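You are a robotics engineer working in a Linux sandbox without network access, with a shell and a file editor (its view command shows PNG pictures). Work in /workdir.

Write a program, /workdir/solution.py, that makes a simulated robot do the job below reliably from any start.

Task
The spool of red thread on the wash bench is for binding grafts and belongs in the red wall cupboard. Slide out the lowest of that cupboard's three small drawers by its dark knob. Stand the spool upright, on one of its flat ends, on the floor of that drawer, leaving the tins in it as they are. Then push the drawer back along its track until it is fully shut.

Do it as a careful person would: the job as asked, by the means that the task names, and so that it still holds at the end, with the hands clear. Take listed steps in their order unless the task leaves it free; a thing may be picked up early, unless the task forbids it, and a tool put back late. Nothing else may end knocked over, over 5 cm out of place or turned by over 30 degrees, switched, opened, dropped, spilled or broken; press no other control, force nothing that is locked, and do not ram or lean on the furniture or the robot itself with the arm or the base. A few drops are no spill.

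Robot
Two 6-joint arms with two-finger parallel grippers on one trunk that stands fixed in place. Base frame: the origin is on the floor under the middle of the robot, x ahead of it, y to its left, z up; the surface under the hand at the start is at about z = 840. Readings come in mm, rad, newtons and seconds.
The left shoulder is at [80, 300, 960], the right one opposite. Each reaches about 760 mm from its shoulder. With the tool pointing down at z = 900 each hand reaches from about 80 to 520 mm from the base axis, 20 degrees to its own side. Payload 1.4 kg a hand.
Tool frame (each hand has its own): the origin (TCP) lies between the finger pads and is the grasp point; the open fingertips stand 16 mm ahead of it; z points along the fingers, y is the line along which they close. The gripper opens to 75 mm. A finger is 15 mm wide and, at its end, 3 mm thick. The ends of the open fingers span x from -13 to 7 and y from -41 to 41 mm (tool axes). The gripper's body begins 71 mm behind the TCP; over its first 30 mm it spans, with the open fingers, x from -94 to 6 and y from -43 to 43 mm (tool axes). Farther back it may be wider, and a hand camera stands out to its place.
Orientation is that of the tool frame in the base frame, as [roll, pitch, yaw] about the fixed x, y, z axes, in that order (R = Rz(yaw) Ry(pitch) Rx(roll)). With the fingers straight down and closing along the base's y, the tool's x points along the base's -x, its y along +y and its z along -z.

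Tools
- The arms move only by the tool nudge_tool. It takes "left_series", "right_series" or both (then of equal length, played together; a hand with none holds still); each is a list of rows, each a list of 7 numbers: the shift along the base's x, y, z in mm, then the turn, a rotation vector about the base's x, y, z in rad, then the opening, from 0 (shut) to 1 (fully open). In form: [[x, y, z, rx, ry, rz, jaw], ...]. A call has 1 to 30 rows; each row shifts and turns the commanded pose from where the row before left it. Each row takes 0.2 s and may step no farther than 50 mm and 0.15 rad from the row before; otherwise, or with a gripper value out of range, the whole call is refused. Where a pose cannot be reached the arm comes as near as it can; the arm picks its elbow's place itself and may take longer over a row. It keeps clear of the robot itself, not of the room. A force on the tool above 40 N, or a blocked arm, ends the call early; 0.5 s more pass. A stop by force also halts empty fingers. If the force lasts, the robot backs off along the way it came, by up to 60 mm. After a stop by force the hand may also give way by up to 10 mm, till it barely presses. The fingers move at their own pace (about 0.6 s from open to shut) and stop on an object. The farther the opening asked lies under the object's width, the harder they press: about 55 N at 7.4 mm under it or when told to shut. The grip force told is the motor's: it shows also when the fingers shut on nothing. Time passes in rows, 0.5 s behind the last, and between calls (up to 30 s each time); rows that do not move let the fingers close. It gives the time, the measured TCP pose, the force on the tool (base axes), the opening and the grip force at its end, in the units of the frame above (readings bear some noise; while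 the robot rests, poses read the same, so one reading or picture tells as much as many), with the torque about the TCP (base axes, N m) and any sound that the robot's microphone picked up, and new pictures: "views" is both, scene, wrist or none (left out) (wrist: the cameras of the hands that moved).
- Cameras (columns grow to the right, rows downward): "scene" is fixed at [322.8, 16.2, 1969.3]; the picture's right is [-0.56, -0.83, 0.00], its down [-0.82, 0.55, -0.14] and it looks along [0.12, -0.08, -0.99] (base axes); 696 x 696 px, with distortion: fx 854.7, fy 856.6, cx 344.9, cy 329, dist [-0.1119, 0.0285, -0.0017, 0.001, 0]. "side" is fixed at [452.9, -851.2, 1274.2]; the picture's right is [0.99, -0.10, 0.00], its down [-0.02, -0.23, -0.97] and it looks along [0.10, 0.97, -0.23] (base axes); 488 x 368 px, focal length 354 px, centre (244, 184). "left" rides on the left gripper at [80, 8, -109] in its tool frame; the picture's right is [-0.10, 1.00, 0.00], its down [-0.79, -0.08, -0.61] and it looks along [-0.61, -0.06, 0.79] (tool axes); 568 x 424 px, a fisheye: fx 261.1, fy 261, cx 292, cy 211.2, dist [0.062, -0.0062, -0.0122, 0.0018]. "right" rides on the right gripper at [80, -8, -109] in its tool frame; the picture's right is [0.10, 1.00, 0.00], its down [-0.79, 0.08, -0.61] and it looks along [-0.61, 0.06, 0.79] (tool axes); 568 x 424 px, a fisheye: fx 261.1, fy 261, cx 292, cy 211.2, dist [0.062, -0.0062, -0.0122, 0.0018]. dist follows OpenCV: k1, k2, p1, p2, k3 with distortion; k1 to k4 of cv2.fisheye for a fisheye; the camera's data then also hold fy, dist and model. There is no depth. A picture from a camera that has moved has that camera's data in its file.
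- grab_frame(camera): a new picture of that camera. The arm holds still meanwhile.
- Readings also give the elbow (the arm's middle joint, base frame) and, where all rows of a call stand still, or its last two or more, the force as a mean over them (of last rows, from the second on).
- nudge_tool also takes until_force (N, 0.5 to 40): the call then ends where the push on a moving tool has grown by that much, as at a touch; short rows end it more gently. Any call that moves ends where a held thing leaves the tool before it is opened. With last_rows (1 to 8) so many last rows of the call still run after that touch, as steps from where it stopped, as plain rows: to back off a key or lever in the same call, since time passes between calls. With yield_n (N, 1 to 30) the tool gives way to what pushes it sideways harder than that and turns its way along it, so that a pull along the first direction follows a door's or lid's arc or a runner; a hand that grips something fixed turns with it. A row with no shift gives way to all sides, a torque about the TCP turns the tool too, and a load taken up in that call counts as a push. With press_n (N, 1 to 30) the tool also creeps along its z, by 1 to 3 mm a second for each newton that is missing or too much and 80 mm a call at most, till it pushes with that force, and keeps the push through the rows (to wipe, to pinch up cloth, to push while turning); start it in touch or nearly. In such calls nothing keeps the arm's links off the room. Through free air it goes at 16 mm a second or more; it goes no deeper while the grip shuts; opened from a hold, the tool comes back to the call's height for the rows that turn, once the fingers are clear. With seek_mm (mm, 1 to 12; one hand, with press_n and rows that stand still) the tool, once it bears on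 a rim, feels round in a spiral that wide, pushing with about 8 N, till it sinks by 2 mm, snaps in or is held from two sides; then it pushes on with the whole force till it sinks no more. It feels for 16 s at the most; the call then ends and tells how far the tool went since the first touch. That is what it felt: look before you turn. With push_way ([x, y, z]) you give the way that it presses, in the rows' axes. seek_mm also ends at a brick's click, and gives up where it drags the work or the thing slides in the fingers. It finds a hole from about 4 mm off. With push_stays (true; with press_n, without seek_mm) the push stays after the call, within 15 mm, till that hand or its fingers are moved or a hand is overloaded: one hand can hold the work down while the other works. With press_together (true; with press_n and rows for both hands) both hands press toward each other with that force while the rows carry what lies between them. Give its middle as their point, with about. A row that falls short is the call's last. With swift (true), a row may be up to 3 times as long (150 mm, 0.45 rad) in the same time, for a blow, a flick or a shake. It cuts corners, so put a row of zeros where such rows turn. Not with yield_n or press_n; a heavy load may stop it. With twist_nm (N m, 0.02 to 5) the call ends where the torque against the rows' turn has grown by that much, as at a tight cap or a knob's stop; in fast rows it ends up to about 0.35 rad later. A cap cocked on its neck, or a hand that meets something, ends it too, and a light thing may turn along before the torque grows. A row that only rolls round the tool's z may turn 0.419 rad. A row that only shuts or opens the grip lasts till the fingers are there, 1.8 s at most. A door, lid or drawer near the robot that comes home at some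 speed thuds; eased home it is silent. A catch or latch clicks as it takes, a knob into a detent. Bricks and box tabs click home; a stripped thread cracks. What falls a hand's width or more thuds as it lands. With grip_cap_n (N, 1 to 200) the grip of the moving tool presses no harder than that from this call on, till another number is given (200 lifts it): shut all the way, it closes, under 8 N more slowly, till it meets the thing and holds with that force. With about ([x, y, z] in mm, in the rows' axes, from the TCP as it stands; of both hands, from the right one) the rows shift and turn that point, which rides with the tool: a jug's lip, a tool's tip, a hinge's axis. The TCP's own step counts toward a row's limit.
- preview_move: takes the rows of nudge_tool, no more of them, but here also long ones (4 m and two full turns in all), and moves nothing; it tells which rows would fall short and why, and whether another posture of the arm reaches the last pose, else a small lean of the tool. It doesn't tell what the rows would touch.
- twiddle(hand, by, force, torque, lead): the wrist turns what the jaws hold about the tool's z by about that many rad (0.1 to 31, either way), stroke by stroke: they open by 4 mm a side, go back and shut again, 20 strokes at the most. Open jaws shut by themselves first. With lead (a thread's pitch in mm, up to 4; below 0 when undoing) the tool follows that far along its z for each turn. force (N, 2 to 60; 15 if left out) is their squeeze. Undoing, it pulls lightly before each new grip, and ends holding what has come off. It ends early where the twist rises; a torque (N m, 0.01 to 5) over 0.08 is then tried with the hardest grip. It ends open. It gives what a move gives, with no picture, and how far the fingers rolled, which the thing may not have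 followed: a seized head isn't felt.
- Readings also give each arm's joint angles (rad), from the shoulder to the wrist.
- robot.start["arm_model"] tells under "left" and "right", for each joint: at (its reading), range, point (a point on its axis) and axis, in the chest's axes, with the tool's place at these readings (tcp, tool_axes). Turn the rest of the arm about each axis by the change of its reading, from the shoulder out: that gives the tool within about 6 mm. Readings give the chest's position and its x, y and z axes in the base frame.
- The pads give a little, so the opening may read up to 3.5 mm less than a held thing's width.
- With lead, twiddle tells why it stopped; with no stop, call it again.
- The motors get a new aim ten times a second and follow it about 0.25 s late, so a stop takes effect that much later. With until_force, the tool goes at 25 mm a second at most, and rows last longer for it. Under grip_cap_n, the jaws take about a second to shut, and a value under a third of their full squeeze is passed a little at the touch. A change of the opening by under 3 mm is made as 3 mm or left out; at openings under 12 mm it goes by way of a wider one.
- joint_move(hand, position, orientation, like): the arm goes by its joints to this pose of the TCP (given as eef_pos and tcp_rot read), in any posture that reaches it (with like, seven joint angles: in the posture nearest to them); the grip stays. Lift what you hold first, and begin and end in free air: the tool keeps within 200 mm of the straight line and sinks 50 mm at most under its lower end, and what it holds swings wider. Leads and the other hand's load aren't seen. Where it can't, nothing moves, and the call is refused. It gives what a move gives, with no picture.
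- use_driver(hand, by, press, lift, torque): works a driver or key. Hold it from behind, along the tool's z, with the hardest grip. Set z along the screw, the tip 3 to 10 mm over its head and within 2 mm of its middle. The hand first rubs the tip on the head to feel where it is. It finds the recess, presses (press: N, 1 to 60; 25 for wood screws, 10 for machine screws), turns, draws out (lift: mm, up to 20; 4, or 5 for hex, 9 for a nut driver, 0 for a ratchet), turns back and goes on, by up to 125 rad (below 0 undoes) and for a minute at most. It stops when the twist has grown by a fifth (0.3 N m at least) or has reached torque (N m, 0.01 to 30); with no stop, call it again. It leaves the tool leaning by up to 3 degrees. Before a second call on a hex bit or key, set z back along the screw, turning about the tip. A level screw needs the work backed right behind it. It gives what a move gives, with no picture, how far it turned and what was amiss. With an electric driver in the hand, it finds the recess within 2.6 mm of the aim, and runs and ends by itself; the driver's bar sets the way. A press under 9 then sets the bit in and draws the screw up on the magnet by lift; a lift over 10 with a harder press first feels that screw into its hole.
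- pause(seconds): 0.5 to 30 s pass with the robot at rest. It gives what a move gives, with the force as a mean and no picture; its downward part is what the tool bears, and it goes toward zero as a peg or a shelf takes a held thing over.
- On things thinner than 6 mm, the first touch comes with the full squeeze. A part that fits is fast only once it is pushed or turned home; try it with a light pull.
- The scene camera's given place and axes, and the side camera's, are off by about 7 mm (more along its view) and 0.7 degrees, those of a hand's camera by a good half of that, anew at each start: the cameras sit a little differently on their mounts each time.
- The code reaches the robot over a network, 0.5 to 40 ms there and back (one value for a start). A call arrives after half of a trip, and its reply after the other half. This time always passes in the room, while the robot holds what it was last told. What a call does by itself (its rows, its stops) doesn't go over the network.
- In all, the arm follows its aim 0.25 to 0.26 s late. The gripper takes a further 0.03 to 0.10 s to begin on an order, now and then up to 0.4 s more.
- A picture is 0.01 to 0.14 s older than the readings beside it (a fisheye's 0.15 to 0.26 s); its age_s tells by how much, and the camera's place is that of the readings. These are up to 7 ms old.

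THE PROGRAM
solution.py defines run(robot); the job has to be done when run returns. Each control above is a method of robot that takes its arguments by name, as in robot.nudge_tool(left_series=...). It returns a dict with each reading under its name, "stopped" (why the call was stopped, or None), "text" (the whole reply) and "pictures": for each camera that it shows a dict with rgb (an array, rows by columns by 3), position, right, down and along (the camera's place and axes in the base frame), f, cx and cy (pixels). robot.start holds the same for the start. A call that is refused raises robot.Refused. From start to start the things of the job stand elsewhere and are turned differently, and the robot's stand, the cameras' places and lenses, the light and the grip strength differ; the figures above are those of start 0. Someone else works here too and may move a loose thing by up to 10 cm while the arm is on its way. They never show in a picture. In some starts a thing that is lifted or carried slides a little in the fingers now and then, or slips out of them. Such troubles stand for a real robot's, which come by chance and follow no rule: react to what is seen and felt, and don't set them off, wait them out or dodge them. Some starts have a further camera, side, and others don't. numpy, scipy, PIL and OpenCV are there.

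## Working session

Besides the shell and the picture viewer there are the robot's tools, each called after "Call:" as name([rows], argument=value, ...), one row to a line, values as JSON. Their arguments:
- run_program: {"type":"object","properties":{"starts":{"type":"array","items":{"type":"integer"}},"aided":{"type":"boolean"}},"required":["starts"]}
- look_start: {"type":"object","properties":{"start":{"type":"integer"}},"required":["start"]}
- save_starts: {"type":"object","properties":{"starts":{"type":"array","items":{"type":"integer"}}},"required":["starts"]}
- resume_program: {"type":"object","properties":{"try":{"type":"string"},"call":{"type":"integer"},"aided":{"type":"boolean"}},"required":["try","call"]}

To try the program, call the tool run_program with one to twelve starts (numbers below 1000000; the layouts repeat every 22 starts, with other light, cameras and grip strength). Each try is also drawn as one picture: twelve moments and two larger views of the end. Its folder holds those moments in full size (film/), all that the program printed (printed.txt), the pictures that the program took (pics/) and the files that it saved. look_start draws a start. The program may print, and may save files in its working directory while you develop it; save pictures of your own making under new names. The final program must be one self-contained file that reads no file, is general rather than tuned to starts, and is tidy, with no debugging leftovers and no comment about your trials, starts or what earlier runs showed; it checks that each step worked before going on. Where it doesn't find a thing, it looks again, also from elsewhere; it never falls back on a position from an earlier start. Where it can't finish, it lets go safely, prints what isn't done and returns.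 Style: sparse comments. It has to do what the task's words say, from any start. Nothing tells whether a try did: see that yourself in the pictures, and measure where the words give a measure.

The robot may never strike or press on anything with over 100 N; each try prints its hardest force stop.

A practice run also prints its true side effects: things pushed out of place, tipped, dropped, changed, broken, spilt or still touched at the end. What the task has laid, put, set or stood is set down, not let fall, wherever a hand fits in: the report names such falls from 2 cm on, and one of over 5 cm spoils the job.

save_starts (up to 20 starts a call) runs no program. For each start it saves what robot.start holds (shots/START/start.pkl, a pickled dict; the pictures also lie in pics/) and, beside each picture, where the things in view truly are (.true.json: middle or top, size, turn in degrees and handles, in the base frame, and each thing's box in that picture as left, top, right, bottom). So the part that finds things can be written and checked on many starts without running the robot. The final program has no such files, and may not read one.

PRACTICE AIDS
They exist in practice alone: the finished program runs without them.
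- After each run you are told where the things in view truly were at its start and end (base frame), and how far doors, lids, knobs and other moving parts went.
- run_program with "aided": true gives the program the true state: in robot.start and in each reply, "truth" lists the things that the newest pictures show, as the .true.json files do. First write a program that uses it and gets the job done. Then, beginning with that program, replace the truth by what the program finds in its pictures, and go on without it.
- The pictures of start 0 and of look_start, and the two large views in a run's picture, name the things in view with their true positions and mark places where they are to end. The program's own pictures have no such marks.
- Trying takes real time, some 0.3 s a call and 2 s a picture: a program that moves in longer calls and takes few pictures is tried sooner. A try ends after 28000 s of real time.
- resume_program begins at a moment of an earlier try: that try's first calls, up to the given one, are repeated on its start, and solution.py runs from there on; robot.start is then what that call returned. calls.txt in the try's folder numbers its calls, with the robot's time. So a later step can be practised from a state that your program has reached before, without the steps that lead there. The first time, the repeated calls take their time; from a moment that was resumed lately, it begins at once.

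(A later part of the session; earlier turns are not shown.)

View /workdir/tmp/sheet.png

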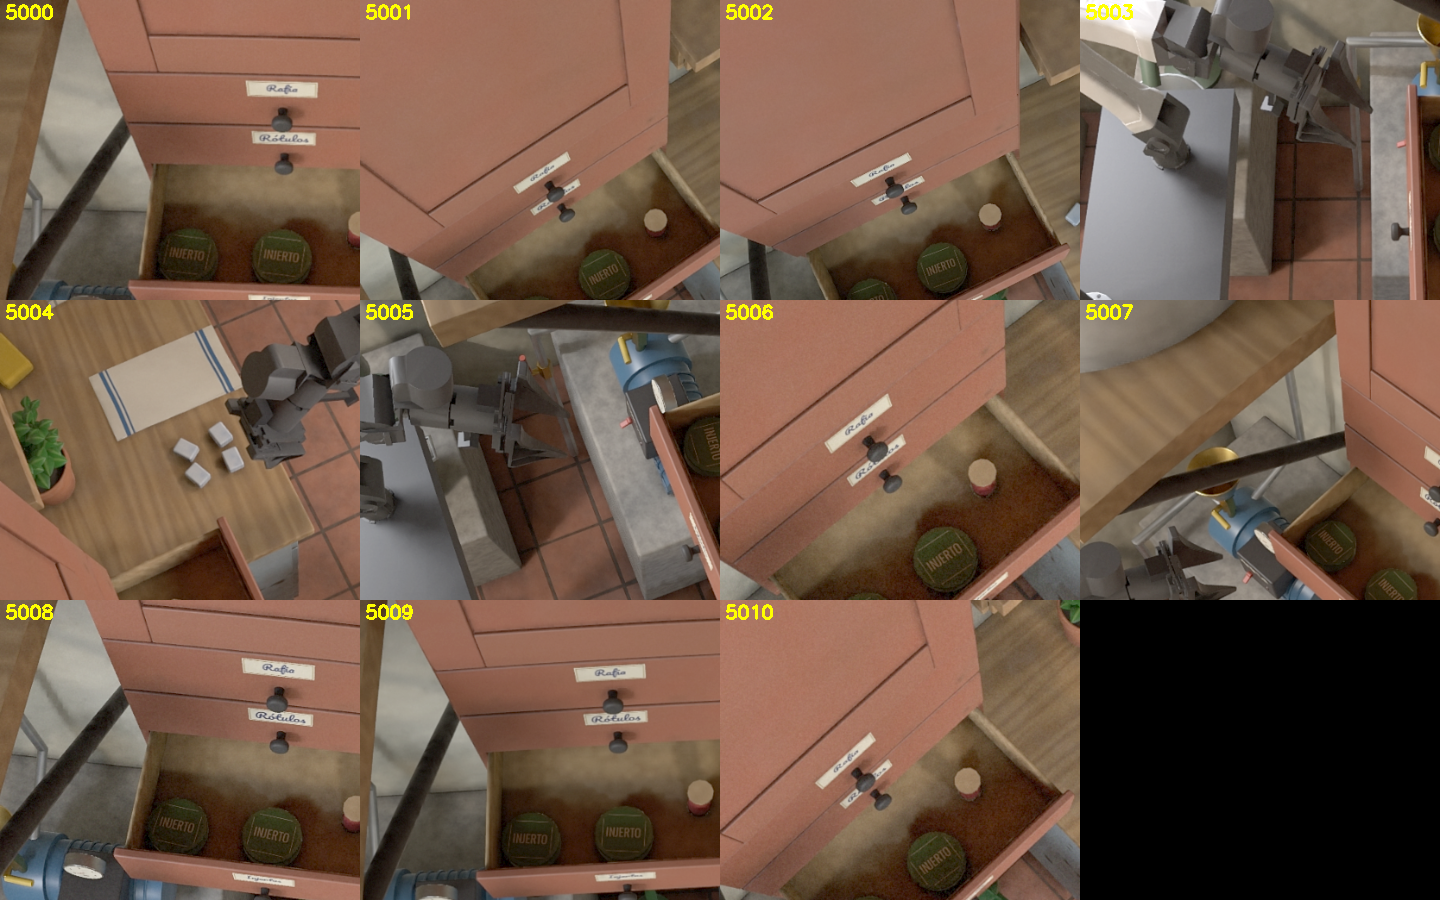

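Call:
run_program(starts=[5011,5012,5013,5014,5015,5016,5017,5018,5019,5020,5021])

```text
start 5011: the program ran to its end; ended at 179 s after 121 calls; force stops 0; side effects: none; picture: runs/029_start5011/film.png
truly, at the start (base frame, mm): grafting drawer middle [742.0, 20.0, 1158.0], slid to 0.0 (shut 0.0, open 158.0); thread spool middle [750.0, -241.0, 862.0], turned -160.0 degrees; soap tablet middle [583.0, -305.0, 849.0], turned -78.0 degrees; soap tablet middle [583.0, -250.0, 849.0], turned -90.0 degrees; well pump switch middle [526.0, 375.0, 752.0], turned to -30.0 degrees (shut -30.0, open 30.0); priming cock middle [565.0, 482.0, 830.0], turned to -0.0 degrees (shut 0.0, open 90.0); soap tablet middle [653.0, -305.0, 849.0], turned -54.0 degrees; soap tablet middle [653.0, -250.0, 849.0], turned -66.0 degrees; peg drawer middle [573.0, -406.0, 702.0], slid to 0.0 (shut 0.0, open 360.0); dish cloth middle [490.0, -566.0, 841.0], its own corners [[358.0, -494.0, 841.0], [359.0, -498.0, 843.0], [619.0, -498.0, 843.0], [620.0, -497.0, 841.0]], 53% lying open; pot of basil middle [760.0, -471.0, 965.0], turned -90.0 degrees; hand pump lever middle [220.0, 686.0, 993.0], turned to -0.0 degrees (shut 0.0, open 35.0)
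truly, at the end (base frame, mm): grafting drawer middle [742.0, 20.0, 1158.0], slid to -0.0 (shut 0.0, open 158.0); thread spool middle [779.0, -74.0, 1161.0], turned -165.0 degrees; soap tablet middle [583.0, -305.0, 849.0], turned -78.0 degrees; soap tablet middle [583.0, -250.0, 849.0], turned -90.0 degrees; dish cloth middle [490.0, -566.0, 841.0], its own corners [[358.0, -494.0, 841.0], [359.0, -498.0, 843.0], [619.0, -498.0, 843.0], [620.0, -497.0, 841.0]], 53% lying open; soap tablet middle [653.0, -305.0, 849.0], turned -54.0 degrees; soap tablet middle [653.0, -250.0, 849.0], turned -66.0 degrees; peg drawer middle [573.0, -406.0, 702.0], slid to 0.0 (shut 0.0, open 360.0); well pump switch middle [526.0, 375.0, 752.0], turned to -30.0 degrees (shut -30.0, open 30.0); pot of basil middle [760.0, -471.0, 965.0], turned -90.0 degrees; plant tag drawer middle [742.0, 20.0, 1247.0], slid to 0.0 (shut 0.0, open 158.0); priming cock middle [565.0, 482.0, 830.0], turned to -0.0 degrees (shut 0.0, open 90.0)
truly, parts that move: grafting drawer slides from 0 (shut) to 158 (open) mm: 0 at the start, 0 to 158.4 on the way, -0 at the end; well pump switch turns from -30 (shut) to 30 (open) degrees: -30 at the start, -30 to -30 on the way, -30 at the end; priming cock turns from 0 (shut) to 90 (open) degrees: -0 at the start, -0 to -0 on the way, -0 at the end; peg drawer slides from 0 (shut) to 360 (open) mm: 0 at the start, 0 to 0 on the way, 0 at the end; hand pump lever turns from 0 (shut) to 35 (open) degrees: -0 at the start, -0 to -0 on the way, -0 at the end; plant tag drawer slides from 0 (shut) to 158 (open) mm: 0 at the start, 0 to 0 on the way, 0 at the end; raffia drawer slides from 0 (shut) to 158 (open) mm: 0 at the start, 0 to 0 on the way, 0 at the end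; button drawer slides from 0 (shut) to 115 (open) mm: 0 at the start, 0 to 0 on the way, 0 at the end
Done: the spool stands in the drawer, and that is shut.

start 5012: the program ran to its end; ended at 165 s after 109 calls; force stops 0; side effects: none; picture: runs/029_start5012/film.png
truly, at the start (base frame, mm): grafting drawer middle [742.0, -30.0, 1158.0], slid to 0.0 (shut 0.0, open 158.0); thread spool middle [657.0, -292.0, 862.0], turned 124.0 degrees; soap tablet middle [440.0, -334.0, 849.0], turned -90.0 degrees; soap tablet middle [440.0, -389.0, 849.0], turned -78.0 degrees; soap tablet middle [510.0, -334.0, 849.0], turned -66.0 degrees; soap tablet middle [510.0, -389.0, 849.0], turned -54.0 degrees; well pump switch middle [526.0, 325.0, 752.0], turned to -30.0 degrees (shut -30.0, open 30.0); peg drawer middle [573.0, -456.0, 702.0], slid to 0.0 (shut 0.0, open 360.0); dish cloth middle [490.0, -616.0, 841.0], its own corners [[358.0, -544.0, 841.0], [359.0, -548.0, 843.0], [619.0, -548.0, 843.0], [620.0, -547.0, 841.0]], 53% lying open; hand pump lever middle [220.0, 636.0, 993.0], turned to -0.0 degrees (shut 0.0, open 35.0); pot of basil middle [760.0, -521.0, 965.0], turned -90.0 degrees; suction valve middle [385.0, 600.0, 580.0], turned to 90.0 degrees (shut 0.0, open 90.0)
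truly, at the end (base frame, mm): grafting drawer middle [740.0, -30.0, 1158.0], slid to 2.2 (shut 0.0, open 158.0); thread spool middle [772.0, -124.0, 1161.0], turned 132.0 degrees; soap tablet middle [440.0, -334.0, 849.0], turned -90.0 degrees; soap tablet middle [440.0, -389.0, 849.0], turned -78.0 degrees; soap tablet middle [510.0, -334.0, 849.0], turned -66.0 degrees; soap tablet middle [510.0, -389.0, 849.0], turned -54.0 degrees; dish cloth middle [490.0, -616.0, 841.0], its own corners [[358.0, -544.0, 841.0], [359.0, -548.0, 843.0], [619.0, -548.0, 843.0], [620.0, -547.0, 841.0]], 53% lying open; well pump switch middle [526.0, 325.0, 752.0], turned to -30.0 degrees (shut -30.0, open 30.0); priming cock middle [565.0, 432.0, 830.0], turned to -0.0 degrees (shut 0.0, open 90.0); peg drawer middle [573.0, -456.0, 702.0], slid to 0.0 (shut 0.0, open 360.0); pot of basil middle [760.0, -521.0, 965.0], turned -90.0 degrees
truly, parts that move: grafting drawer slides from 0 (shut) to 158 (open) mm: 0 at the start, 0 to 158.4 on the way, 2.2 at the end; well pump switch turns from -30 (shut) to 30 (open) degrees: -30 at the start, -30 to -30 on the way, -30 at the end; peg drawer slides from 0 (shut) to 360 (open) mm: 0 at the start, 0 to 0 on the way, 0 at the end; hand pump lever turns from 0 (shut) to 35 (open) degrees: -0 at the start, -0 to -0 on the way, -0 at the end; suction valve turns from 0 (shut) to 90 (open) degrees: 90 at the start, 90 to 90 on the way, 90 at the end; priming cock turns from 0 (shut) to 90 (open) degrees: -0 at the start, -0 to -0 on the way, -0 at the end; plant tag drawer slides from 0 (shut) to 158 (open) mm: 0 at the start, 0 to 0 on the way, 0 at the end; raffia drawer slides from 0 (shut) to 158 (open) mm: 0 at the start, 0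 to 0 on the way, 0 at the end
Done: the spool stands in the drawer, and that is shut.

start 5013: the program ran to its end; ended at 178 s after 115 calls; force stops 0; side effects: none; picture: runs/029_start5013/film.png
truly, at the start (base frame, mm): grafting drawer middle [742.0, 20.0, 1158.0], slid to 0.0 (shut 0.0, open 158.0); thread spool middle [760.0, -250.0, 862.0], turned -118.0 degrees; well pump switch middle [526.0, 375.0, 752.0], turned to -30.0 degrees (shut -30.0, open 30.0); soap tablet middle [606.0, -305.0, 849.0], turned -78.0 degrees; soap tablet middle [606.0, -250.0, 849.0], turned -90.0 degrees; priming cock middle [565.0, 482.0, 830.0], turned to -0.0 degrees (shut 0.0, open 90.0); peg drawer middle [573.0, -406.0, 702.0], slid to 0.0 (shut 0.0, open 360.0); soap tablet middle [676.0, -305.0, 849.0], turned -54.0 degrees; dish cloth middle [490.0, -566.0, 841.0], its own corners [[358.0, -494.0, 841.0], [359.0, -498.0, 843.0], [619.0, -498.0, 843.0], [620.0, -497.0, 841.0]], 53% lying open; soap tablet middle [676.0, -250.0, 849.0], turned -66.0 degrees; pot of basil middle [760.0, -471.0, 965.0], turned -90.0 degrees; hand pump lever middle [220.0, 686.0, 993.0], turned to -0.0 degrees (shut 0.0, open 35.0)
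truly, at the end (base frame, mm): grafting drawer middle [742.0, 20.0, 1158.0], slid to -0.0 (shut 0.0, open 158.0); thread spool middle [777.0, -82.0, 1161.0], turned -117.0 degrees; soap tablet middle [606.0, -305.0, 849.0], turned -78.0 degrees; soap tablet middle [606.0, -250.0, 849.0], turned -90.0 degrees; dish cloth middle [490.0, -566.0, 841.0], its own corners [[358.0, -494.0, 841.0], [359.0, -498.0, 843.0], [619.0, -498.0, 843.0], [620.0, -497.0, 841.0]], 53% lying open; soap tablet middle [676.0, -305.0, 849.0], turned -54.0 degrees; soap tablet middle [676.0, -250.0, 849.0], turned -66.0 degrees; peg drawer middle [573.0, -406.0, 702.0], slid to 0.0 (shut 0.0, open 360.0); well pump switch middle [526.0, 375.0, 752.0], turned to -30.0 degrees (shut -30.0, open 30.0); plant tag drawer middle [742.0, 20.0, 1247.0], slid to 0.0 (shut 0.0, open 158.0); priming cock middle [565.0, 482.0, 830.0], turned to -0.0 degrees (shut 0.0, open 90.0); pot of basil middle [760.0, -471.0, 965.0], turned -90.0 degrees
truly, parts that move: grafting drawer slides from 0 (shut) to 158 (open) mm: 0 at the start, 0 to 158.4 on the way, -0 at the end; well pump switch turns from -30 (shut) to 30 (open) degrees: -30 at the start, -30 to -30 on the way, -30 at the end; priming cock turns from 0 (shut) to 90 (open) degrees: -0 at the start, -0 to -0 on the way, -0 at the end; peg drawer slides from 0 (shut) to 360 (open) mm: 0 at the start, 0 to 0 on the way, 0 at the end; hand pump lever turns from 0 (shut) to 35 (open) degrees: -0 at the start, -0 to -0 on the way, -0 at the end; plant tag drawer slides from 0 (shut) to 158 (open) mm: 0 at the start, 0 to 0 on the way, 0 at the end; raffia drawer slides from 0 (shut) to 158 (open) mm: 0 at the start, 0 to 0 on the way, 0 at the end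; button drawer slides from 0 (shut) to 115 (open) mm: 0 at the start, 0 to 0 on the way, 0 at the end
Done: the spool stands in the drawer, and that is shut.

start 5014: the program ran to its end; ended at 183 s after 122 calls; force stops 0; side effects: none; picture: runs/029_start5014/film.png
truly, at the start (base frame, mm): grafting drawer middle [692.0, 20.0, 1158.0], slid to 0.0 (shut 0.0, open 158.0); thread spool middle [713.0, -324.0, 862.0], turned 89.0 degrees; soap tablet middle [390.0, -353.0, 849.0], turned -90.0 degrees; soap tablet middle [460.0, -353.0, 849.0], turned -66.0 degrees; soap tablet middle [390.0, -408.0, 849.0], turned -78.0 degrees; soap tablet middle [460.0, -408.0, 849.0], turned -54.0 degrees; well pump switch middle [476.0, 375.0, 752.0], turned to -30.0 degrees (shut -30.0, open 30.0); priming cock middle [515.0, 482.0, 830.0], turned to -0.0 degrees (shut 0.0, open 90.0); peg drawer middle [523.0, -406.0, 702.0], slid to 0.0 (shut 0.0, open 360.0); dish cloth middle [440.0, -566.0, 841.0], its own corners [[308.0, -494.0, 841.0], [309.0, -498.0, 843.0], [569.0, -498.0, 843.0], [570.0, -497.0, 841.0]], 53% lying open; pot of basil middle [710.0, -471.0, 965.0], turned -90.0 degrees
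truly, at the end (base frame, mm): grafting drawer middle [692.0, 20.0, 1158.0], slid to -0.0 (shut 0.0, open 158.0); thread spool middle [715.0, -77.0, 1161.0], turned 133.0 degrees; soap tablet middle [390.0, -353.0, 849.0], turned -90.0 degrees; soap tablet middle [460.0, -353.0, 849.0], turned -66.0 degrees; soap tablet middle [390.0, -408.0, 849.0], turned -78.0 degrees; soap tablet middle [460.0, -408.0, 849.0], turned -54.0 degrees; dish cloth middle [440.0, -566.0, 841.0], its own corners [[308.0, -494.0, 841.0], [309.0, -498.0, 843.0], [569.0, -498.0, 843.0], [570.0, -497.0, 841.0]], 53% lying open; peg drawer middle [523.0, -406.0, 702.0], slid to 0.0 (shut 0.0, open 360.0); pot of basil middle [710.0, -471.0, 965.0], turned -90.0 degrees; plant tag drawer middle [692.0, 20.0, 1247.0], slid to 0.0 (shut 0.0, open 158.0); well pump switch middle [476.0, 375.0, 752.0], turned to -30.0 degrees (shut -30.0, open 30.0); priming cock middle [515.0, 482.0, 830.0], turned to -0.0 degrees (shut 0.0, open 90.0); button drawer middle [736.0, -283.0, 1276.0], slid to 0.0 (shut 0.0, open 115.0); elastic drawer middle [736.0, -398.0, 1276.0], slid to 0.0 (shut 0.0, open 115.0); raffia drawer middle [692.0, 20.0, 1335.0], slid to 0.0 (shut 0.0, open 158.0)
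truly, parts that move: grafting drawer slides from 0 (shut) to 158 (open) mm: 0 at the start, 0 to 158.4 on the way, -0 at the end; well pump switch turns from -30 (shut) to 30 (open) degrees: -30 at the start, -30 to -30 on the way, -30 at the end; priming cock turns from 0 (shut) to 90 (open) degrees: -0 at the start, -0 to -0 on the way, -0 at the end; peg drawer slides from 0 (shut) to 360 (open) mm: 0 at the start, 0 to 0 on the way, 0 at the end; plant tag drawer slides from 0 (shut) to 158 (open) mm: 0 at the start, 0 to 0 on the way, 0 at the end; raffia drawer slides from 0 (shut) to 158 (open) mm: 0 at the start, 0 to 0 on the way, 0 at the end; button drawer slides from 0 (shut) to 115 (open) mm: 0 at the start, 0 to 0 on the way, 0 at the end; elastic drawer slides from 0 (shut) to 115 (open) mm: 0 at the start, 0 to 0 on the way, 0 at the end
Done: the spool stands in the drawer, and that is shut.

start 5015: the program ran to its end; ended at 172 s after 113 calls; force stops 0; side effects: none; picture: runs/029_start5015/film.png
truly, at the start (base frame, mm): grafting drawer middle [692.0, -30.0, 1158.0], slid to 0.0 (shut 0.0, open 158.0); thread spool middle [578.0, -300.0, 862.0], turned -176.0 degrees; soap tablet middle [445.0, -300.0, 849.0], turned -90.0 degrees; soap tablet middle [445.0, -355.0, 849.0], turned -78.0 degrees; soap tablet middle [515.0, -300.0, 849.0], turned -66.0 degrees; soap tablet middle [515.0, -355.0, 849.0], turned -54.0 degrees; well pump switch middle [476.0, 325.0, 752.0], turned to -30.0 degrees (shut -30.0, open 30.0); peg drawer middle [523.0, -456.0, 702.0], slid to 0.0 (shut 0.0, open 360.0); dish cloth middle [440.0, -616.0, 841.0], its own corners [[308.0, -544.0, 841.0], [309.0, -548.0, 843.0], [569.0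, -548.0, 843.0], [570.0, -547.0, 841.0]], 53% lying open; pot of basil middle [710.0, -521.0, 965.0], turned -90.0 degrees; hand pump lever middle [170.0, 636.0, 993.0], turned to -0.0 degrees (shut 0.0, open 35.0); suction valve middle [335.0, 600.0, 580.0], turned to 90.0 degrees (shut 0.0, open 90.0)
truly, at the end (base frame, mm): grafting drawer middle [692.0, -30.0, 1158.0], slid to 0.0 (shut 0.0, open 158.0); thread spool middle [729.0, -124.0, 1161.0], turned -169.0 degrees; soap tablet middle [445.0, -355.0, 849.0], turned -78.0 degrees; soap tablet middle [445.0, -300.0, 849.0], turned -90.0 degrees; soap tablet middle [515.0, -355.0, 849.0], turned -54.0 degrees; soap tablet middle [515.0, -300.0, 849.0], turned -66.0 degrees; dish cloth middle [440.0, -616.0, 841.0], its own corners [[308.0, -544.0, 841.0], [309.0, -548.0, 843.0], [569.0, -548.0, 843.0], [570.0, -547.0, 841.0]], 53% lying open; peg drawer middle [523.0, -456.0, 702.0], slid to 0.0 (shut 0.0, open 360.0); pot of basil middle [710.0, -521.0, 965.0], turned -90.0 degrees; plant tag drawer middle [692.0, -30.0, 1247.0], slid to 0.0 (shut 0.0, open 158.0); button drawer middle [736.0, -333.0, 1276.0], slid to 0.0 (shut 0.0, open 115.0); elastic drawer middle [736.0, -448.0, 1276.0], slid to 0.0 (shut 0.0, open 115.0); raffia drawer middle [692.0, -30.0, 1335.0], slid to 0.0 (shut 0.0, open 158.0)
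truly, parts that move: grafting drawer slides from 0 (shut) to 158 (open) mm: 0 at the start, 0 to 158.4 on the way, 0 at the end; well pump switch turns from -30 (shut) to 30 (open) degrees: -30 at the start, -30 to -30 on the way, -30 at the end; peg drawer slides from 0 (shut) to 360 (open) mm: 0 at the start, 0 to 0 on the way, 0 at the end; hand pump lever turns from 0 (shut) to 35 (open) degrees: -0 at the start, -0 to -0 on the way, -0 at the end; suction valve turns from 0 (shut) to 90 (open) degrees: 90 at the start, 90 to 90 on the way, 90 at the end; plant tag drawer slides from 0 (shut) to 158 (open) mm: 0 at the start, 0 to 0 on the way, 0 at the end; button drawer slides from 0 (shut) to 115 (open) mm: 0 at the start, 0 to 0 on the way, 0 at the end; elastic drawer slides from 0 (shut) to 115 (open) mm: 0 at the start, 0 to 0 on the way, 0 at the end
Done: the spool stands in the drawer, and that is shut.

start 5016: the program ran to its end; ended at 167 s after 109 calls; force stops 0; side effects: none; picture: runs/029_start5016/film.png
truly, at the start (base frame, mm): grafting drawer middle [692.0, -30.0, 1158.0], slid to 0.0 (shut 0.0, open 158.0); thread spool middle [549.0, -297.0, 862.0], turned 16.0 degrees; soap tablet middle [393.0, -300.0, 849.0], turned -66.0 degrees; soap tablet middle [393.0, -355.0, 849.0], turned -54.0 degrees; soap tablet middle [323.0, -300.0, 849.0], turned -90.0 degrees; soap tablet middle [323.0, -355.0, 849.0], turned -78.0 degrees; well pump switch middle [476.0, 325.0, 752.0], turned to -30.0 degrees (shut -30.0, open 30.0); priming cock middle [515.0, 432.0, 830.0], turned to -0.0 degrees (shut 0.0, open 90.0); peg drawer middle [523.0, -456.0, 702.0], slid to 0.0 (shut 0.0, open 360.0); dish cloth middle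 [440.0, -616.0, 841.0], its own corners [[308.0, -544.0, 841.0], [309.0, -548.0, 843.0], [569.0, -548.0, 843.0], [570.0, -547.0, 841.0]], 53% lying open; pot of basil middle [710.0, -521.0, 965.0], turned -90.0 degrees; hand pump lever middle [170.0, 636.0, 993.0], turned to -0.0 degrees (shut 0.0, open 35.0); suction valve middle [335.0, 600.0, 580.0], turned to 90.0 degrees (shut 0.0, open 90.0)
truly, at the end (base frame, mm): grafting drawer middle [692.0, -30.0, 1158.0], slid to -0.0 (shut 0.0, open 158.0); thread spool middle [705.0, -122.0, 1161.0], turned -8.0 degrees; soap tablet middle [393.0, -355.0, 849.0], turned -54.0 degrees; soap tablet middle [393.0, -300.0, 849.0], turned -66.0 degrees; soap tablet middle [323.0, -355.0, 849.0], turned -78.0 degrees; soap tablet middle [323.0, -300.0, 849.0], turned -90.0 degrees; dish cloth middle [440.0, -616.0, 841.0], its own corners [[308.0, -544.0, 841.0], [309.0, -548.0, 843.0], [569.0, -548.0, 843.0], [570.0, -547.0, 841.0]], 53% lying open; peg drawer middle [523.0, -456.0, 702.0], slid to 0.0 (shut 0.0, open 360.0); priming cock middle [515.0, 432.0, 830.0], turned to -0.0 degrees (shut 0.0, open 90.0); well pump switch middle [476.0, 325.0, 752.0], turned to -30.0 degrees (shut -30.0, open 30.0); pot of basil middle [710.0, -521.0, 965.0], turned -90.0 degrees; plant tag drawer middle [692.0, -30.0, 1247.0], slid to 0.0 (shut 0.0, open 158.0); button drawer middle [736.0, -333.0, 1276.0], slid to 0.0 (shut 0.0, open 115.0); elastic drawer middle [736.0, -448.0, 1276.0], slid to 0.0 (shut 0.0, open 115.0); raffia drawer middle [692.0, -30.0, 1335.0], slid to 0.0 (shut 0.0, open 158.0)
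truly, parts that move: grafting drawer slides from 0 (shut) to 158 (open) mm: 0 at the start, 0 to 158.4 on the way, -0 at the end; well pump switch turns from -30 (shut) to 30 (open) degrees: -30 at the start, -30 to -30 on the way, -30 at the end; priming cock turns from 0 (shut) to 90 (open) degrees: -0 at the start, -0 to -0 on the way, -0 at the end; peg drawer slides from 0 (shut) to 360 (open) mm: 0 at the start, 0 to 0 on the way, 0 at the end; hand pump lever turns from 0 (shut) to 35 (open) degrees: -0 at the start, -0 to -0 on the way, -0 at the end; suction valve turns from 0 (shut) to 90 (open) degrees: 90 at the start, 90 to 90 on the way, 90 at the end; plant tag drawer slides from 0 (shut) to 158 (open) mm: 0 at the start, 0 to 0 on the way, 0 at the end; button drawer slides from 0 (shut) to 115 (open) mm: 0 at the start, 0 to 0 on the way, 0 at the end
Done: the spool stands in the drawer, and that is shut.

start 5017: the program ran to its end; ended at 166 s after 108 calls; force stops 0; side effects: none; picture: runs/029_start5017/film.png
truly, at the start (base frame, mm): grafting drawer middle [692.0, 20.0, 1158.0], slid to 0.0 (shut 0.0, open 158.0); thread spool middle [658.0, -311.0, 862.0], turned -152.0 degrees; soap tablet middle [390.0, -317.0, 849.0], turned -90.0 degrees; soap tablet middle [460.0, -317.0, 849.0], turned -66.0 degrees; soap tablet middle [390.0, -372.0, 849.0], turned -78.0 degrees; soap tablet middle [460.0, -372.0, 849.0], turned -54.0 degrees; well pump switch middle [476.0, 375.0, 752.0], turned to -30.0 degrees (shut -30.0, open 30.0); priming cock middle [515.0, 482.0, 830.0], turned to -0.0 degrees (shut 0.0, open 90.0); peg drawer middle [523.0, -406.0, 702.0], slid to 0.0 (shut 0.0, open 360.0); dish cloth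 middle [440.0, -566.0, 841.0], its own corners [[308.0, -494.0, 841.0], [309.0, -498.0, 843.0], [569.0, -498.0, 843.0], [570.0, -497.0, 841.0]], 53% lying open; pot of basil middle [710.0, -471.0, 965.0], turned -90.0 degrees
truly, at the end (base frame, mm): grafting drawer middle [692.0, 20.0, 1158.0], slid to -0.0 (shut 0.0, open 158.0); thread spool middle [716.0, -76.0, 1161.0], turned -152.0 degrees; soap tablet middle [390.0, -317.0, 849.0], turned -90.0 degrees; soap tablet middle [390.0, -372.0, 849.0], turned -78.0 degrees; soap tablet middle [460.0, -317.0, 849.0], turned -66.0 degrees; soap tablet middle [460.0, -372.0, 849.0], turned -54.0 degrees; dish cloth middle [440.0, -566.0, 841.0], its own corners [[308.0, -494.0, 841.0], [309.0, -498.0, 843.0], [569.0, -498.0, 843.0], [570.0, -497.0, 841.0]], 53% lying open; peg drawer middle [523.0, -406.0, 702.0], slid to 0.0 (shut 0.0, open 360.0); pot of basil middle [710.0, -471.0, 965.0], turned -90.0 degrees; plant tag drawer middle [692.0, 20.0, 1247.0], slid to 0.0 (shut 0.0, open 158.0); well pump switch middle [476.0, 375.0, 752.0], turned to -30.0 degrees (shut -30.0, open 30.0); button drawer middle [736.0, -283.0, 1276.0], slid to 0.0 (shut 0.0, open 115.0); elastic drawer middle [736.0, -398.0, 1276.0], slid to 0.0 (shut 0.0, open 115.0); raffia drawer middle [692.0, 20.0, 1335.0], slid to 0.0 (shut 0.0, open 158.0)
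truly, parts that move: grafting drawer slides from 0 (shut) to 158 (open) mm: 0 at the start, 0 to 158.4 on the way, -0 at the end; well pump switch turns from -30 (shut) to 30 (open) degrees: -30 at the start, -30 to -30 on the way, -30 at the end; priming cock turns from 0 (shut) to 90 (open) degrees: -0 at the start, -0 to -0 on the way, -0 at the end; peg drawer slides from 0 (shut) to 360 (open) mm: 0 at the start, 0 to 0 on the way, 0 at the end; plant tag drawer slides from 0 (shut) to 158 (open) mm: 0 at the start, 0 to 0 on the way, 0 at the end; raffia drawer slides from 0 (shut) to 158 (open) mm: 0 at the start, 0 to 0 on the way, 0 at the end; button drawer slides from 0 (shut) to 115 (open) mm: 0 at the start, 0 to 0 on the way, 0 at the end; elastic drawer slides from 0 (shut) to 115 (open) mm: 0 at the start, 0 to 0 on the way, 0 at the end
Done: the spool stands in the drawer, and that is shut.

start 5018: the program ran to its end; ended at 163 s after 105 calls; force stops 0; side effects: none; picture: runs/029_start5018/film.png
truly, at the start (base frame, mm): grafting drawer middle [692.0, 20.0, 1158.0], slid to 0.0 (shut 0.0, open 158.0); thread spool middle [645.0, -303.0, 862.0], turned -150.0 degrees; soap tablet middle [435.0, -305.0, 849.0], turned -78.0 degrees; soap tablet middle [435.0, -250.0, 849.0], turned -90.0 degrees; soap tablet middle [505.0, -305.0, 849.0], turned -54.0 degrees; soap tablet middle [505.0, -250.0, 849.0], turned -66.0 degrees; well pump switch middle [476.0, 375.0, 752.0], turned to -30.0 degrees (shut -30.0, open 30.0); priming cock middle [515.0, 482.0, 830.0], turned to -0.0 degrees (shut 0.0, open 90.0); peg drawer middle [523.0, -406.0, 702.0], slid to 0.0 (shut 0.0, open 360.0); dish cloth middle [440.0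, -566.0, 841.0], its own corners [[308.0, -494.0, 841.0], [309.0, -498.0, 843.0], [569.0, -498.0, 843.0], [570.0, -497.0, 841.0]], 53% lying open; pot of basil middle [710.0, -471.0, 965.0], turned -90.0 degrees
truly, at the end (base frame, mm): grafting drawer middle [692.0, 20.0, 1158.0], slid to -0.0 (shut 0.0, open 158.0); thread spool middle [725.0, -74.0, 1161.0], turned -174.0 degrees; soap tablet middle [435.0, -305.0, 849.0], turned -78.0 degrees; soap tablet middle [435.0, -250.0, 849.0], turned -90.0 degrees; soap tablet middle [505.0, -305.0, 849.0], turned -54.0 degrees; soap tablet middle [505.0, -250.0, 849.0], turned -66.0 degrees; dish cloth middle [440.0, -566.0, 841.0], its own corners [[308.0, -494.0, 841.0], [309.0, -498.0, 843.0], [569.0, -498.0, 843.0], [570.0, -497.0, 841.0]], 53% lying open; peg drawer middle [523.0, -406.0, 702.0], slid to 0.0 (shut 0.0, open 360.0); pot of basil middle [710.0, -471.0, 965.0], turned -90.0 degrees; plant tag drawer middle [692.0, 20.0, 1247.0], slid to 0.0 (shut 0.0, open 158.0); well pump switch middle [476.0, 375.0, 752.0], turned to -30.0 degrees (shut -30.0, open 30.0); priming cock middle [515.0, 482.0, 830.0], turned to -0.0 degrees (shut 0.0, open 90.0); button drawer middle [736.0, -283.0, 1276.0], slid to 0.0 (shut 0.0, open 115.0); elastic drawer middle [736.0, -398.0, 1276.0], slid to 0.0 (shut 0.0, open 115.0); raffia drawer middle [692.0, 20.0, 1335.0], slid to 0.0 (shut 0.0, open 158.0); thimble drawer middle [736.0, -513.0, 1276.0], slid to 0.0 (shut 0.0, open 115.0)
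truly, parts that move: grafting drawer slides from 0 (shut) to 158 (open) mm: 0 at the start, 0 to 158.4 on the way, -0 at the end; well pump switch turns from -30 (shut) to 30 (open) degrees: -30 at the start, -30 to -30 on the way, -30 at the end; priming cock turns from 0 (shut) to 90 (open) degrees: -0 at the start, -0 to -0 on the way, -0 at the end; peg drawer slides from 0 (shut) to 360 (open) mm: 0 at the start, 0 to 0 on the way, 0 at the end; plant tag drawer slides from 0 (shut) to 158 (open) mm: 0 at the start, 0 to 0 on the way, 0 at the end; raffia drawer slides from 0 (shut) to 158 (open) mm: 0 at the start, 0 to 0 on the way, 0 at the end; button drawer slides from 0 (shut) to 115 (open) mm: 0 at the start, 0 to 0 on the way, 0 at the end; elastic drawer slides from 0 (shut) to 115 (open) mm: 0 at the start, 0 to 0 on the way, 0 at the end
Done: the spool stands in the drawer, and that is shut.

start 5019: the program ran to its end; ended at 168 s after 112 calls; force stops 0; side effects: none; picture: runs/029_start5019/film.png
truly, at the start (base frame, mm): grafting drawer middle [692.0, 20.0, 1158.0], slid to 0.0 (shut 0.0, open 158.0); thread spool middle [590.0, -206.0, 862.0], turned -168.0 degrees; soap tablet middle [390.0, -274.0, 849.0], turned -78.0 degrees; soap tablet middle [460.0, -274.0, 849.0], turned -54.0 degrees; soap tablet middle [390.0, -219.0, 849.0], turned -90.0 degrees; soap tablet middle [460.0, -219.0, 849.0], turned -66.0 degrees; well pump switch middle [476.0, 375.0, 752.0], turned to -30.0 degrees (shut -30.0, open 30.0); priming cock middle [515.0, 482.0, 830.0], turned to -0.0 degrees (shut 0.0, open 90.0); peg drawer middle [523.0, -406.0, 702.0], slid to 0.0 (shut 0.0, open 360.0); dish cloth middle [440.0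, -566.0, 841.0], its own corners [[308.0, -494.0, 841.0], [309.0, -498.0, 843.0], [569.0, -498.0, 843.0], [570.0, -497.0, 841.0]], 53% lying open; pot of basil middle [710.0, -471.0, 965.0], turned -90.0 degrees
truly, at the end (base frame, mm): grafting drawer middle [692.0, 20.0, 1158.0], slid to -0.0 (shut 0.0, open 158.0); thread spool middle [722.0, -75.0, 1161.0], turned -179.0 degrees; soap tablet middle [390.0, -274.0, 849.0], turned -78.0 degrees; soap tablet middle [460.0, -274.0, 849.0], turned -54.0 degrees; soap tablet middle [390.0, -219.0, 849.0], turned -90.0 degrees; soap tablet middle [460.0, -219.0, 849.0], turned -66.0 degrees; dish cloth middle [440.0, -566.0, 841.0], its own corners [[308.0, -494.0, 841.0], [309.0, -498.0, 843.0], [569.0, -498.0, 843.0], [570.0, -497.0, 841.0]], 53% lying open; peg drawer middle [523.0, -406.0, 702.0], slid to 0.0 (shut 0.0, open 360.0); pot of basil middle [710.0, -471.0, 965.0], turned -90.0 degrees; plant tag drawer middle [692.0, 20.0, 1247.0], slid to 0.0 (shut 0.0, open 158.0); well pump switch middle [476.0, 375.0, 752.0], turned to -30.0 degrees (shut -30.0, open 30.0); button drawer middle [736.0, -283.0, 1276.0], slid to 0.0 (shut 0.0, open 115.0); elastic drawer middle [736.0, -398.0, 1276.0], slid to 0.0 (shut 0.0, open 115.0); raffia drawer middle [692.0, 20.0, 1335.0], slid to 0.0 (shut 0.0, open 158.0); thimble drawer middle [736.0, -513.0, 1276.0], slid to 0.0 (shut 0.0, open 115.0)
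truly, parts that move: grafting drawer slides from 0 (shut) to 158 (open) mm: 0 at the start, 0 to 158.4 on the way, -0 at the end; well pump switch turns from -30 (shut) to 30 (open) degrees: -30 at the start, -30 to -30 on the way, -30 at the end; priming cock turns from 0 (shut) to 90 (open) degrees: -0 at the start, -0 to -0 on the way, -0 at the end; peg drawer slides from 0 (shut) to 360 (open) mm: 0 at the start, 0 to 0 on the way, 0 at the end; plant tag drawer slides from 0 (shut) to 158 (open) mm: 0 at the start, 0 to 0 on the way, 0 at the end; raffia drawer slides from 0 (shut) to 158 (open) mm: 0 at the start, 0 to 0 on the way, 0 at the end; button drawer slides from 0 (shut) to 115 (open) mm: 0 at the start, 0 to 0 on the way, 0 at the end; elastic drawer slides from 0 (shut) to 115 (open) mm: 0 at the start, 0 to 0 on the way, 0 at the end
Done: the spool stands in the drawer, and that is shut.

start 5020: the program ran to its end; ended at 166 s after 110 calls; force stops 0; side effects: none; picture: runs/029_start5020/film.png
truly, at the start (base frame, mm): grafting drawer middle [692.0, 20.0, 1158.0], slid to 0.0 (shut 0.0, open 158.0); thread spool middle [679.0, -305.0, 862.0], turned -140.0 degrees; soap tablet middle [420.0, -305.0, 849.0], turned -78.0 degrees; soap tablet middle [420.0, -250.0, 849.0], turned -90.0 degrees; soap tablet middle [490.0, -305.0, 849.0], turned -54.0 degrees; soap tablet middle [490.0, -250.0, 849.0], turned -66.0 degrees; well pump switch middle [476.0, 375.0, 752.0], turned to -30.0 degrees (shut -30.0, open 30.0); priming cock middle [515.0, 482.0, 830.0], turned to -0.0 degrees (shut 0.0, open 90.0); peg drawer middle [523.0, -406.0, 702.0], slid to 0.0 (shut 0.0, open 360.0); dish cloth middle [440.0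, -566.0, 841.0], its own corners [[308.0, -494.0, 841.0], [309.0, -498.0, 843.0], [569.0, -498.0, 843.0], [570.0, -497.0, 841.0]], 53% lying open; pot of basil middle [710.0, -471.0, 965.0], turned -90.0 degrees
truly, at the end (base frame, mm): grafting drawer middle [692.0, 20.0, 1158.0], slid to -0.0 (shut 0.0, open 158.0); thread spool middle [721.0, -74.0, 1161.0], turned -146.0 degrees; soap tablet middle [420.0, -305.0, 849.0], turned -78.0 degrees; soap tablet middle [420.0, -250.0, 849.0], turned -90.0 degrees; soap tablet middle [490.0, -305.0, 849.0], turned -54.0 degrees; soap tablet middle [490.0, -250.0, 849.0], turned -66.0 degrees; dish cloth middle [440.0, -566.0, 841.0], its own corners [[308.0, -494.0, 841.0], [309.0, -498.0, 843.0], [569.0, -498.0, 843.0], [570.0, -497.0, 841.0]], 53% lying open; peg drawer middle [523.0, -406.0, 702.0], slid to 0.0 (shut 0.0, open 360.0); pot of basil middle [710.0, -471.0, 965.0], turned -90.0 degrees; plant tag drawer middle [692.0, 20.0, 1247.0], slid to 0.0 (shut 0.0, open 158.0); well pump switch middle [476.0, 375.0, 752.0], turned to -30.0 degrees (shut -30.0, open 30.0); priming cock middle [515.0, 482.0, 830.0], turned to -0.0 degrees (shut 0.0, open 90.0); button drawer middle [736.0, -283.0, 1276.0], slid to 0.0 (shut 0.0, open 115.0); elastic drawer middle [736.0, -398.0, 1276.0], slid to 0.0 (shut 0.0, open 115.0); raffia drawer middle [692.0, 20.0, 1335.0], slid to 0.0 (shut 0.0, open 158.0); thimble drawer middle [736.0, -513.0, 1276.0], slid to 0.0 (shut 0.0, open 115.0)
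truly, parts that move: grafting drawer slides from 0 (shut) to 158 (open) mm: 0 at the start, 0 to 158.4 on the way, -0 at the end; well pump switch turns from -30 (shut) to 30 (open) degrees: -30 at the start, -30 to -30 on the way, -30 at the end; priming cock turns from 0 (shut) to 90 (open) degrees: -0 at the start, -0 to -0 on the way, -0 at the end; peg drawer slides from 0 (shut) to 360 (open) mm: 0 at the start, 0 to 0 on the way, 0 at the end; plant tag drawer slides from 0 (shut) to 158 (open) mm: 0 at the start, 0 to 0 on the way, 0 at the end; raffia drawer slides from 0 (shut) to 158 (open) mm: 0 at the start, 0 to 0 on the way, 0 at the end; button drawer slides from 0 (shut) to 115 (open) mm: 0 at the start, 0 to 0 on the way, 0 at the end; elastic drawer slides from 0 (shut) to 115 (open) mm: 0 at the start, 0 to 0 on the way, 0 at the end
Done: the spool stands in the drawer, and that is shut.

start 5021: the program ran to its end; ended at 170 s after 111 calls; force stops 0; side effects: none; picture: runs/029_start5021/film.png
truly, at the start (base frame, mm): grafting drawer middle [692.0, 20.0, 1158.0], slid to 0.0 (shut 0.0, open 158.0); thread spool middle [536.0, -266.0, 862.0], turned 137.0 degrees; soap tablet middle [424.0, -305.0, 849.0], turned -54.0 degrees; soap tablet middle [354.0, -305.0, 849.0], turned -78.0 degrees; soap tablet middle [424.0, -250.0, 849.0], turned -66.0 degrees; soap tablet middle [354.0, -250.0, 849.0], turned -90.0 degrees; well pump switch middle [476.0, 375.0, 752.0], turned to -30.0 degrees (shut -30.0, open 30.0); priming cock middle [515.0, 482.0, 830.0], turned to -0.0 degrees (shut 0.0, open 90.0); peg drawer middle [523.0, -406.0, 702.0], slid to 0.0 (shut 0.0, open 360.0); dish cloth middle [440.0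, -566.0, 841.0], its own corners [[308.0, -494.0, 841.0], [309.0, -498.0, 843.0], [569.0, -498.0, 843.0], [570.0, -497.0, 841.0]], 53% lying open; pot of basil middle [710.0, -471.0, 965.0], turned -90.0 degrees
truly, at the end (base frame, mm): grafting drawer middle [692.0, 20.0, 1158.0], slid to 0.0 (shut 0.0, open 158.0); thread spool middle [724.0, -78.0, 1161.0], turned 147.0 degrees; soap tablet middle [424.0, -305.0, 849.0], turned -54.0 degrees; soap tablet middle [354.0, -305.0, 849.0], turned -78.0 degrees; soap tablet middle [424.0, -250.0, 849.0], turned -66.0 degrees; soap tablet middle [354.0, -250.0, 849.0], turned -90.0 degrees; dish cloth middle [440.0, -566.0, 841.0], its own corners [[308.0, -494.0, 841.0], [309.0, -498.0, 843.0], [569.0, -498.0, 843.0], [570.0, -497.0, 841.0]], 53% lying open; peg drawer middle [523.0, -406.0, 702.0], slid to 0.0 (shut 0.0, open 360.0); pot of basil middle [710.0, -471.0, 965.0], turned -90.0 degrees; plant tag drawer middle [692.0, 20.0, 1247.0], slid to 0.0 (shut 0.0, open 158.0); well pump switch middle [476.0, 375.0, 752.0], turned to -30.0 degrees (shut -30.0, open 30.0); priming cock middle [515.0, 482.0, 830.0], turned to -0.0 degrees (shut 0.0, open 90.0); button drawer middle [736.0, -283.0, 1276.0], slid to 0.0 (shut 0.0, open 115.0); elastic drawer middle [736.0, -398.0, 1276.0], slid to 0.0 (shut 0.0, open 115.0); raffia drawer middle [692.0, 20.0, 1335.0], slid to 0.0 (shut 0.0, open 158.0)
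truly, parts that move: grafting drawer slides from 0 (shut) to 158 (open) mm: 0 at the start, 0 to 158.4 on the way, 0 at the end; well pump switch turns from -30 (shut) to 30 (open) degrees: -30 at the start, -30 to -30 on the way, -30 at the end; priming cock turns from 0 (shut) to 90 (open) degrees: -0 at the start, -0 to -0 on the way, -0 at the end; peg drawer slides from 0 (shut) to 360 (open) mm: 0 at the start, 0 to 0 on the way, 0 at the end; plant tag drawer slides from 0 (shut) to 158 (open) mm: 0 at the start, 0 to 0 on the way, 0 at the end; raffia drawer slides from 0 (shut) to 158 (open) mm: 0 at the start, 0 to 0 on the way, 0 at the end; button drawer slides from 0 (shut) to 115 (open) mm: 0 at the start, 0 to 0 on the way, 0 at the end; elastic drawer slides from 0 (shut) to 115 (open) mm: 0 at the start, 0 to 0 on the way, 0 at the end
Done: the spool stands in the drawer, and that is shut.
```

```bash
cd /workdir
tail -16 runs/027_start458/dev.txt | grep -v best_fit | tr -s ' ' | sed 's/mount.*out/out/' | cut -c1-130; echo; tail -18 runs/029_start5012/calls.txt | tr '\n' ';'
```

```text
151 #99 l 7 p [648.6, -26.1, 1152.1] F [-8.5, 4.6, -0.3] gap 21.0 ['heard: thud']
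153 #100 l 7 p [647.9, -25.4, 1152.5] F [-12.2, 5.5, 0.7] gap 21.0 []
155 #101 l 7 p [646.7, -23.8, 1151.7] F [-11.3, 3.0, 2.5] gap 21.0 []
157 #102 l 7 p [647.9, -23.1, 1146.4] F [-10.0, 2.5, 1.5] gap 21.0 []
158 #103 l 3 p [646.3, -24.5, 1152.2] F [-0.6, 0.5, -0.2] gap 21.0 []
160 #104 l 4 p [645.8, -24.0, 1150.5] F [1.6, -1.8, -0.2] gap 56.0 []
161 #105 l 5 p [589.6, -25.4, 1134.5] F [2.9, -1.3, -1.0] gap 56.0 []
161 step -> False miss [ 1. 1. -15.3] [ 1.3 1.4 -0.2]
162 #106 l 2 p [589.7, -25.5, 1145.0] F [0.7, 0.2, -1.6] gap 56.0 []
162 step -> False miss [ 1.1 0.9 -4.8] [ 0.4 0.3 -0.1]
163 #107 l 2 p [588.2, -26.0, 1152.2] F [-2.0, 2.6, -3.6] gap 56.0 []
163 step -> True miss [-0.4 0.4 2.4] [-0.4 -0.3 0.3]
163 #108 grab_frame {'camera': 'left'} [([770.0, -126.0, 1161.0], 0)] [0.1]
163 register -> True left bias [-1. 0.6 4.2] twist [-4. -1.4 -1.6] out 0.6 origin [ 645.6 -28.6 1156.9]
167 #109 l 17 p [390.5, 197.9, 1087.5] F [1.3, -2.0, 1.9] gap 56.0 []

92 133.0 s nudge_tool;93 133.0 s grab_frame;94 135.1 s nudge_tool;95 136.0 s nudge_tool;96 137.7 s nudge_tool;97 143.4 s nudge_tool;98 145.9 s nudge_tool;99 147.8 s nudge_tool;100 149.7 s nudge_tool;101 151.7 s nudge_tool;102 153.6 s nudge_tool;103 155.5 s nudge_tool;104 156.6 s nudge_tool;105 158.1 s nudge_tool;106 159.6 s nudge_tool;107 160.5 s nudge_tool;108 160.5 s grab_frame;109 164.8 s nudge_tool;
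```

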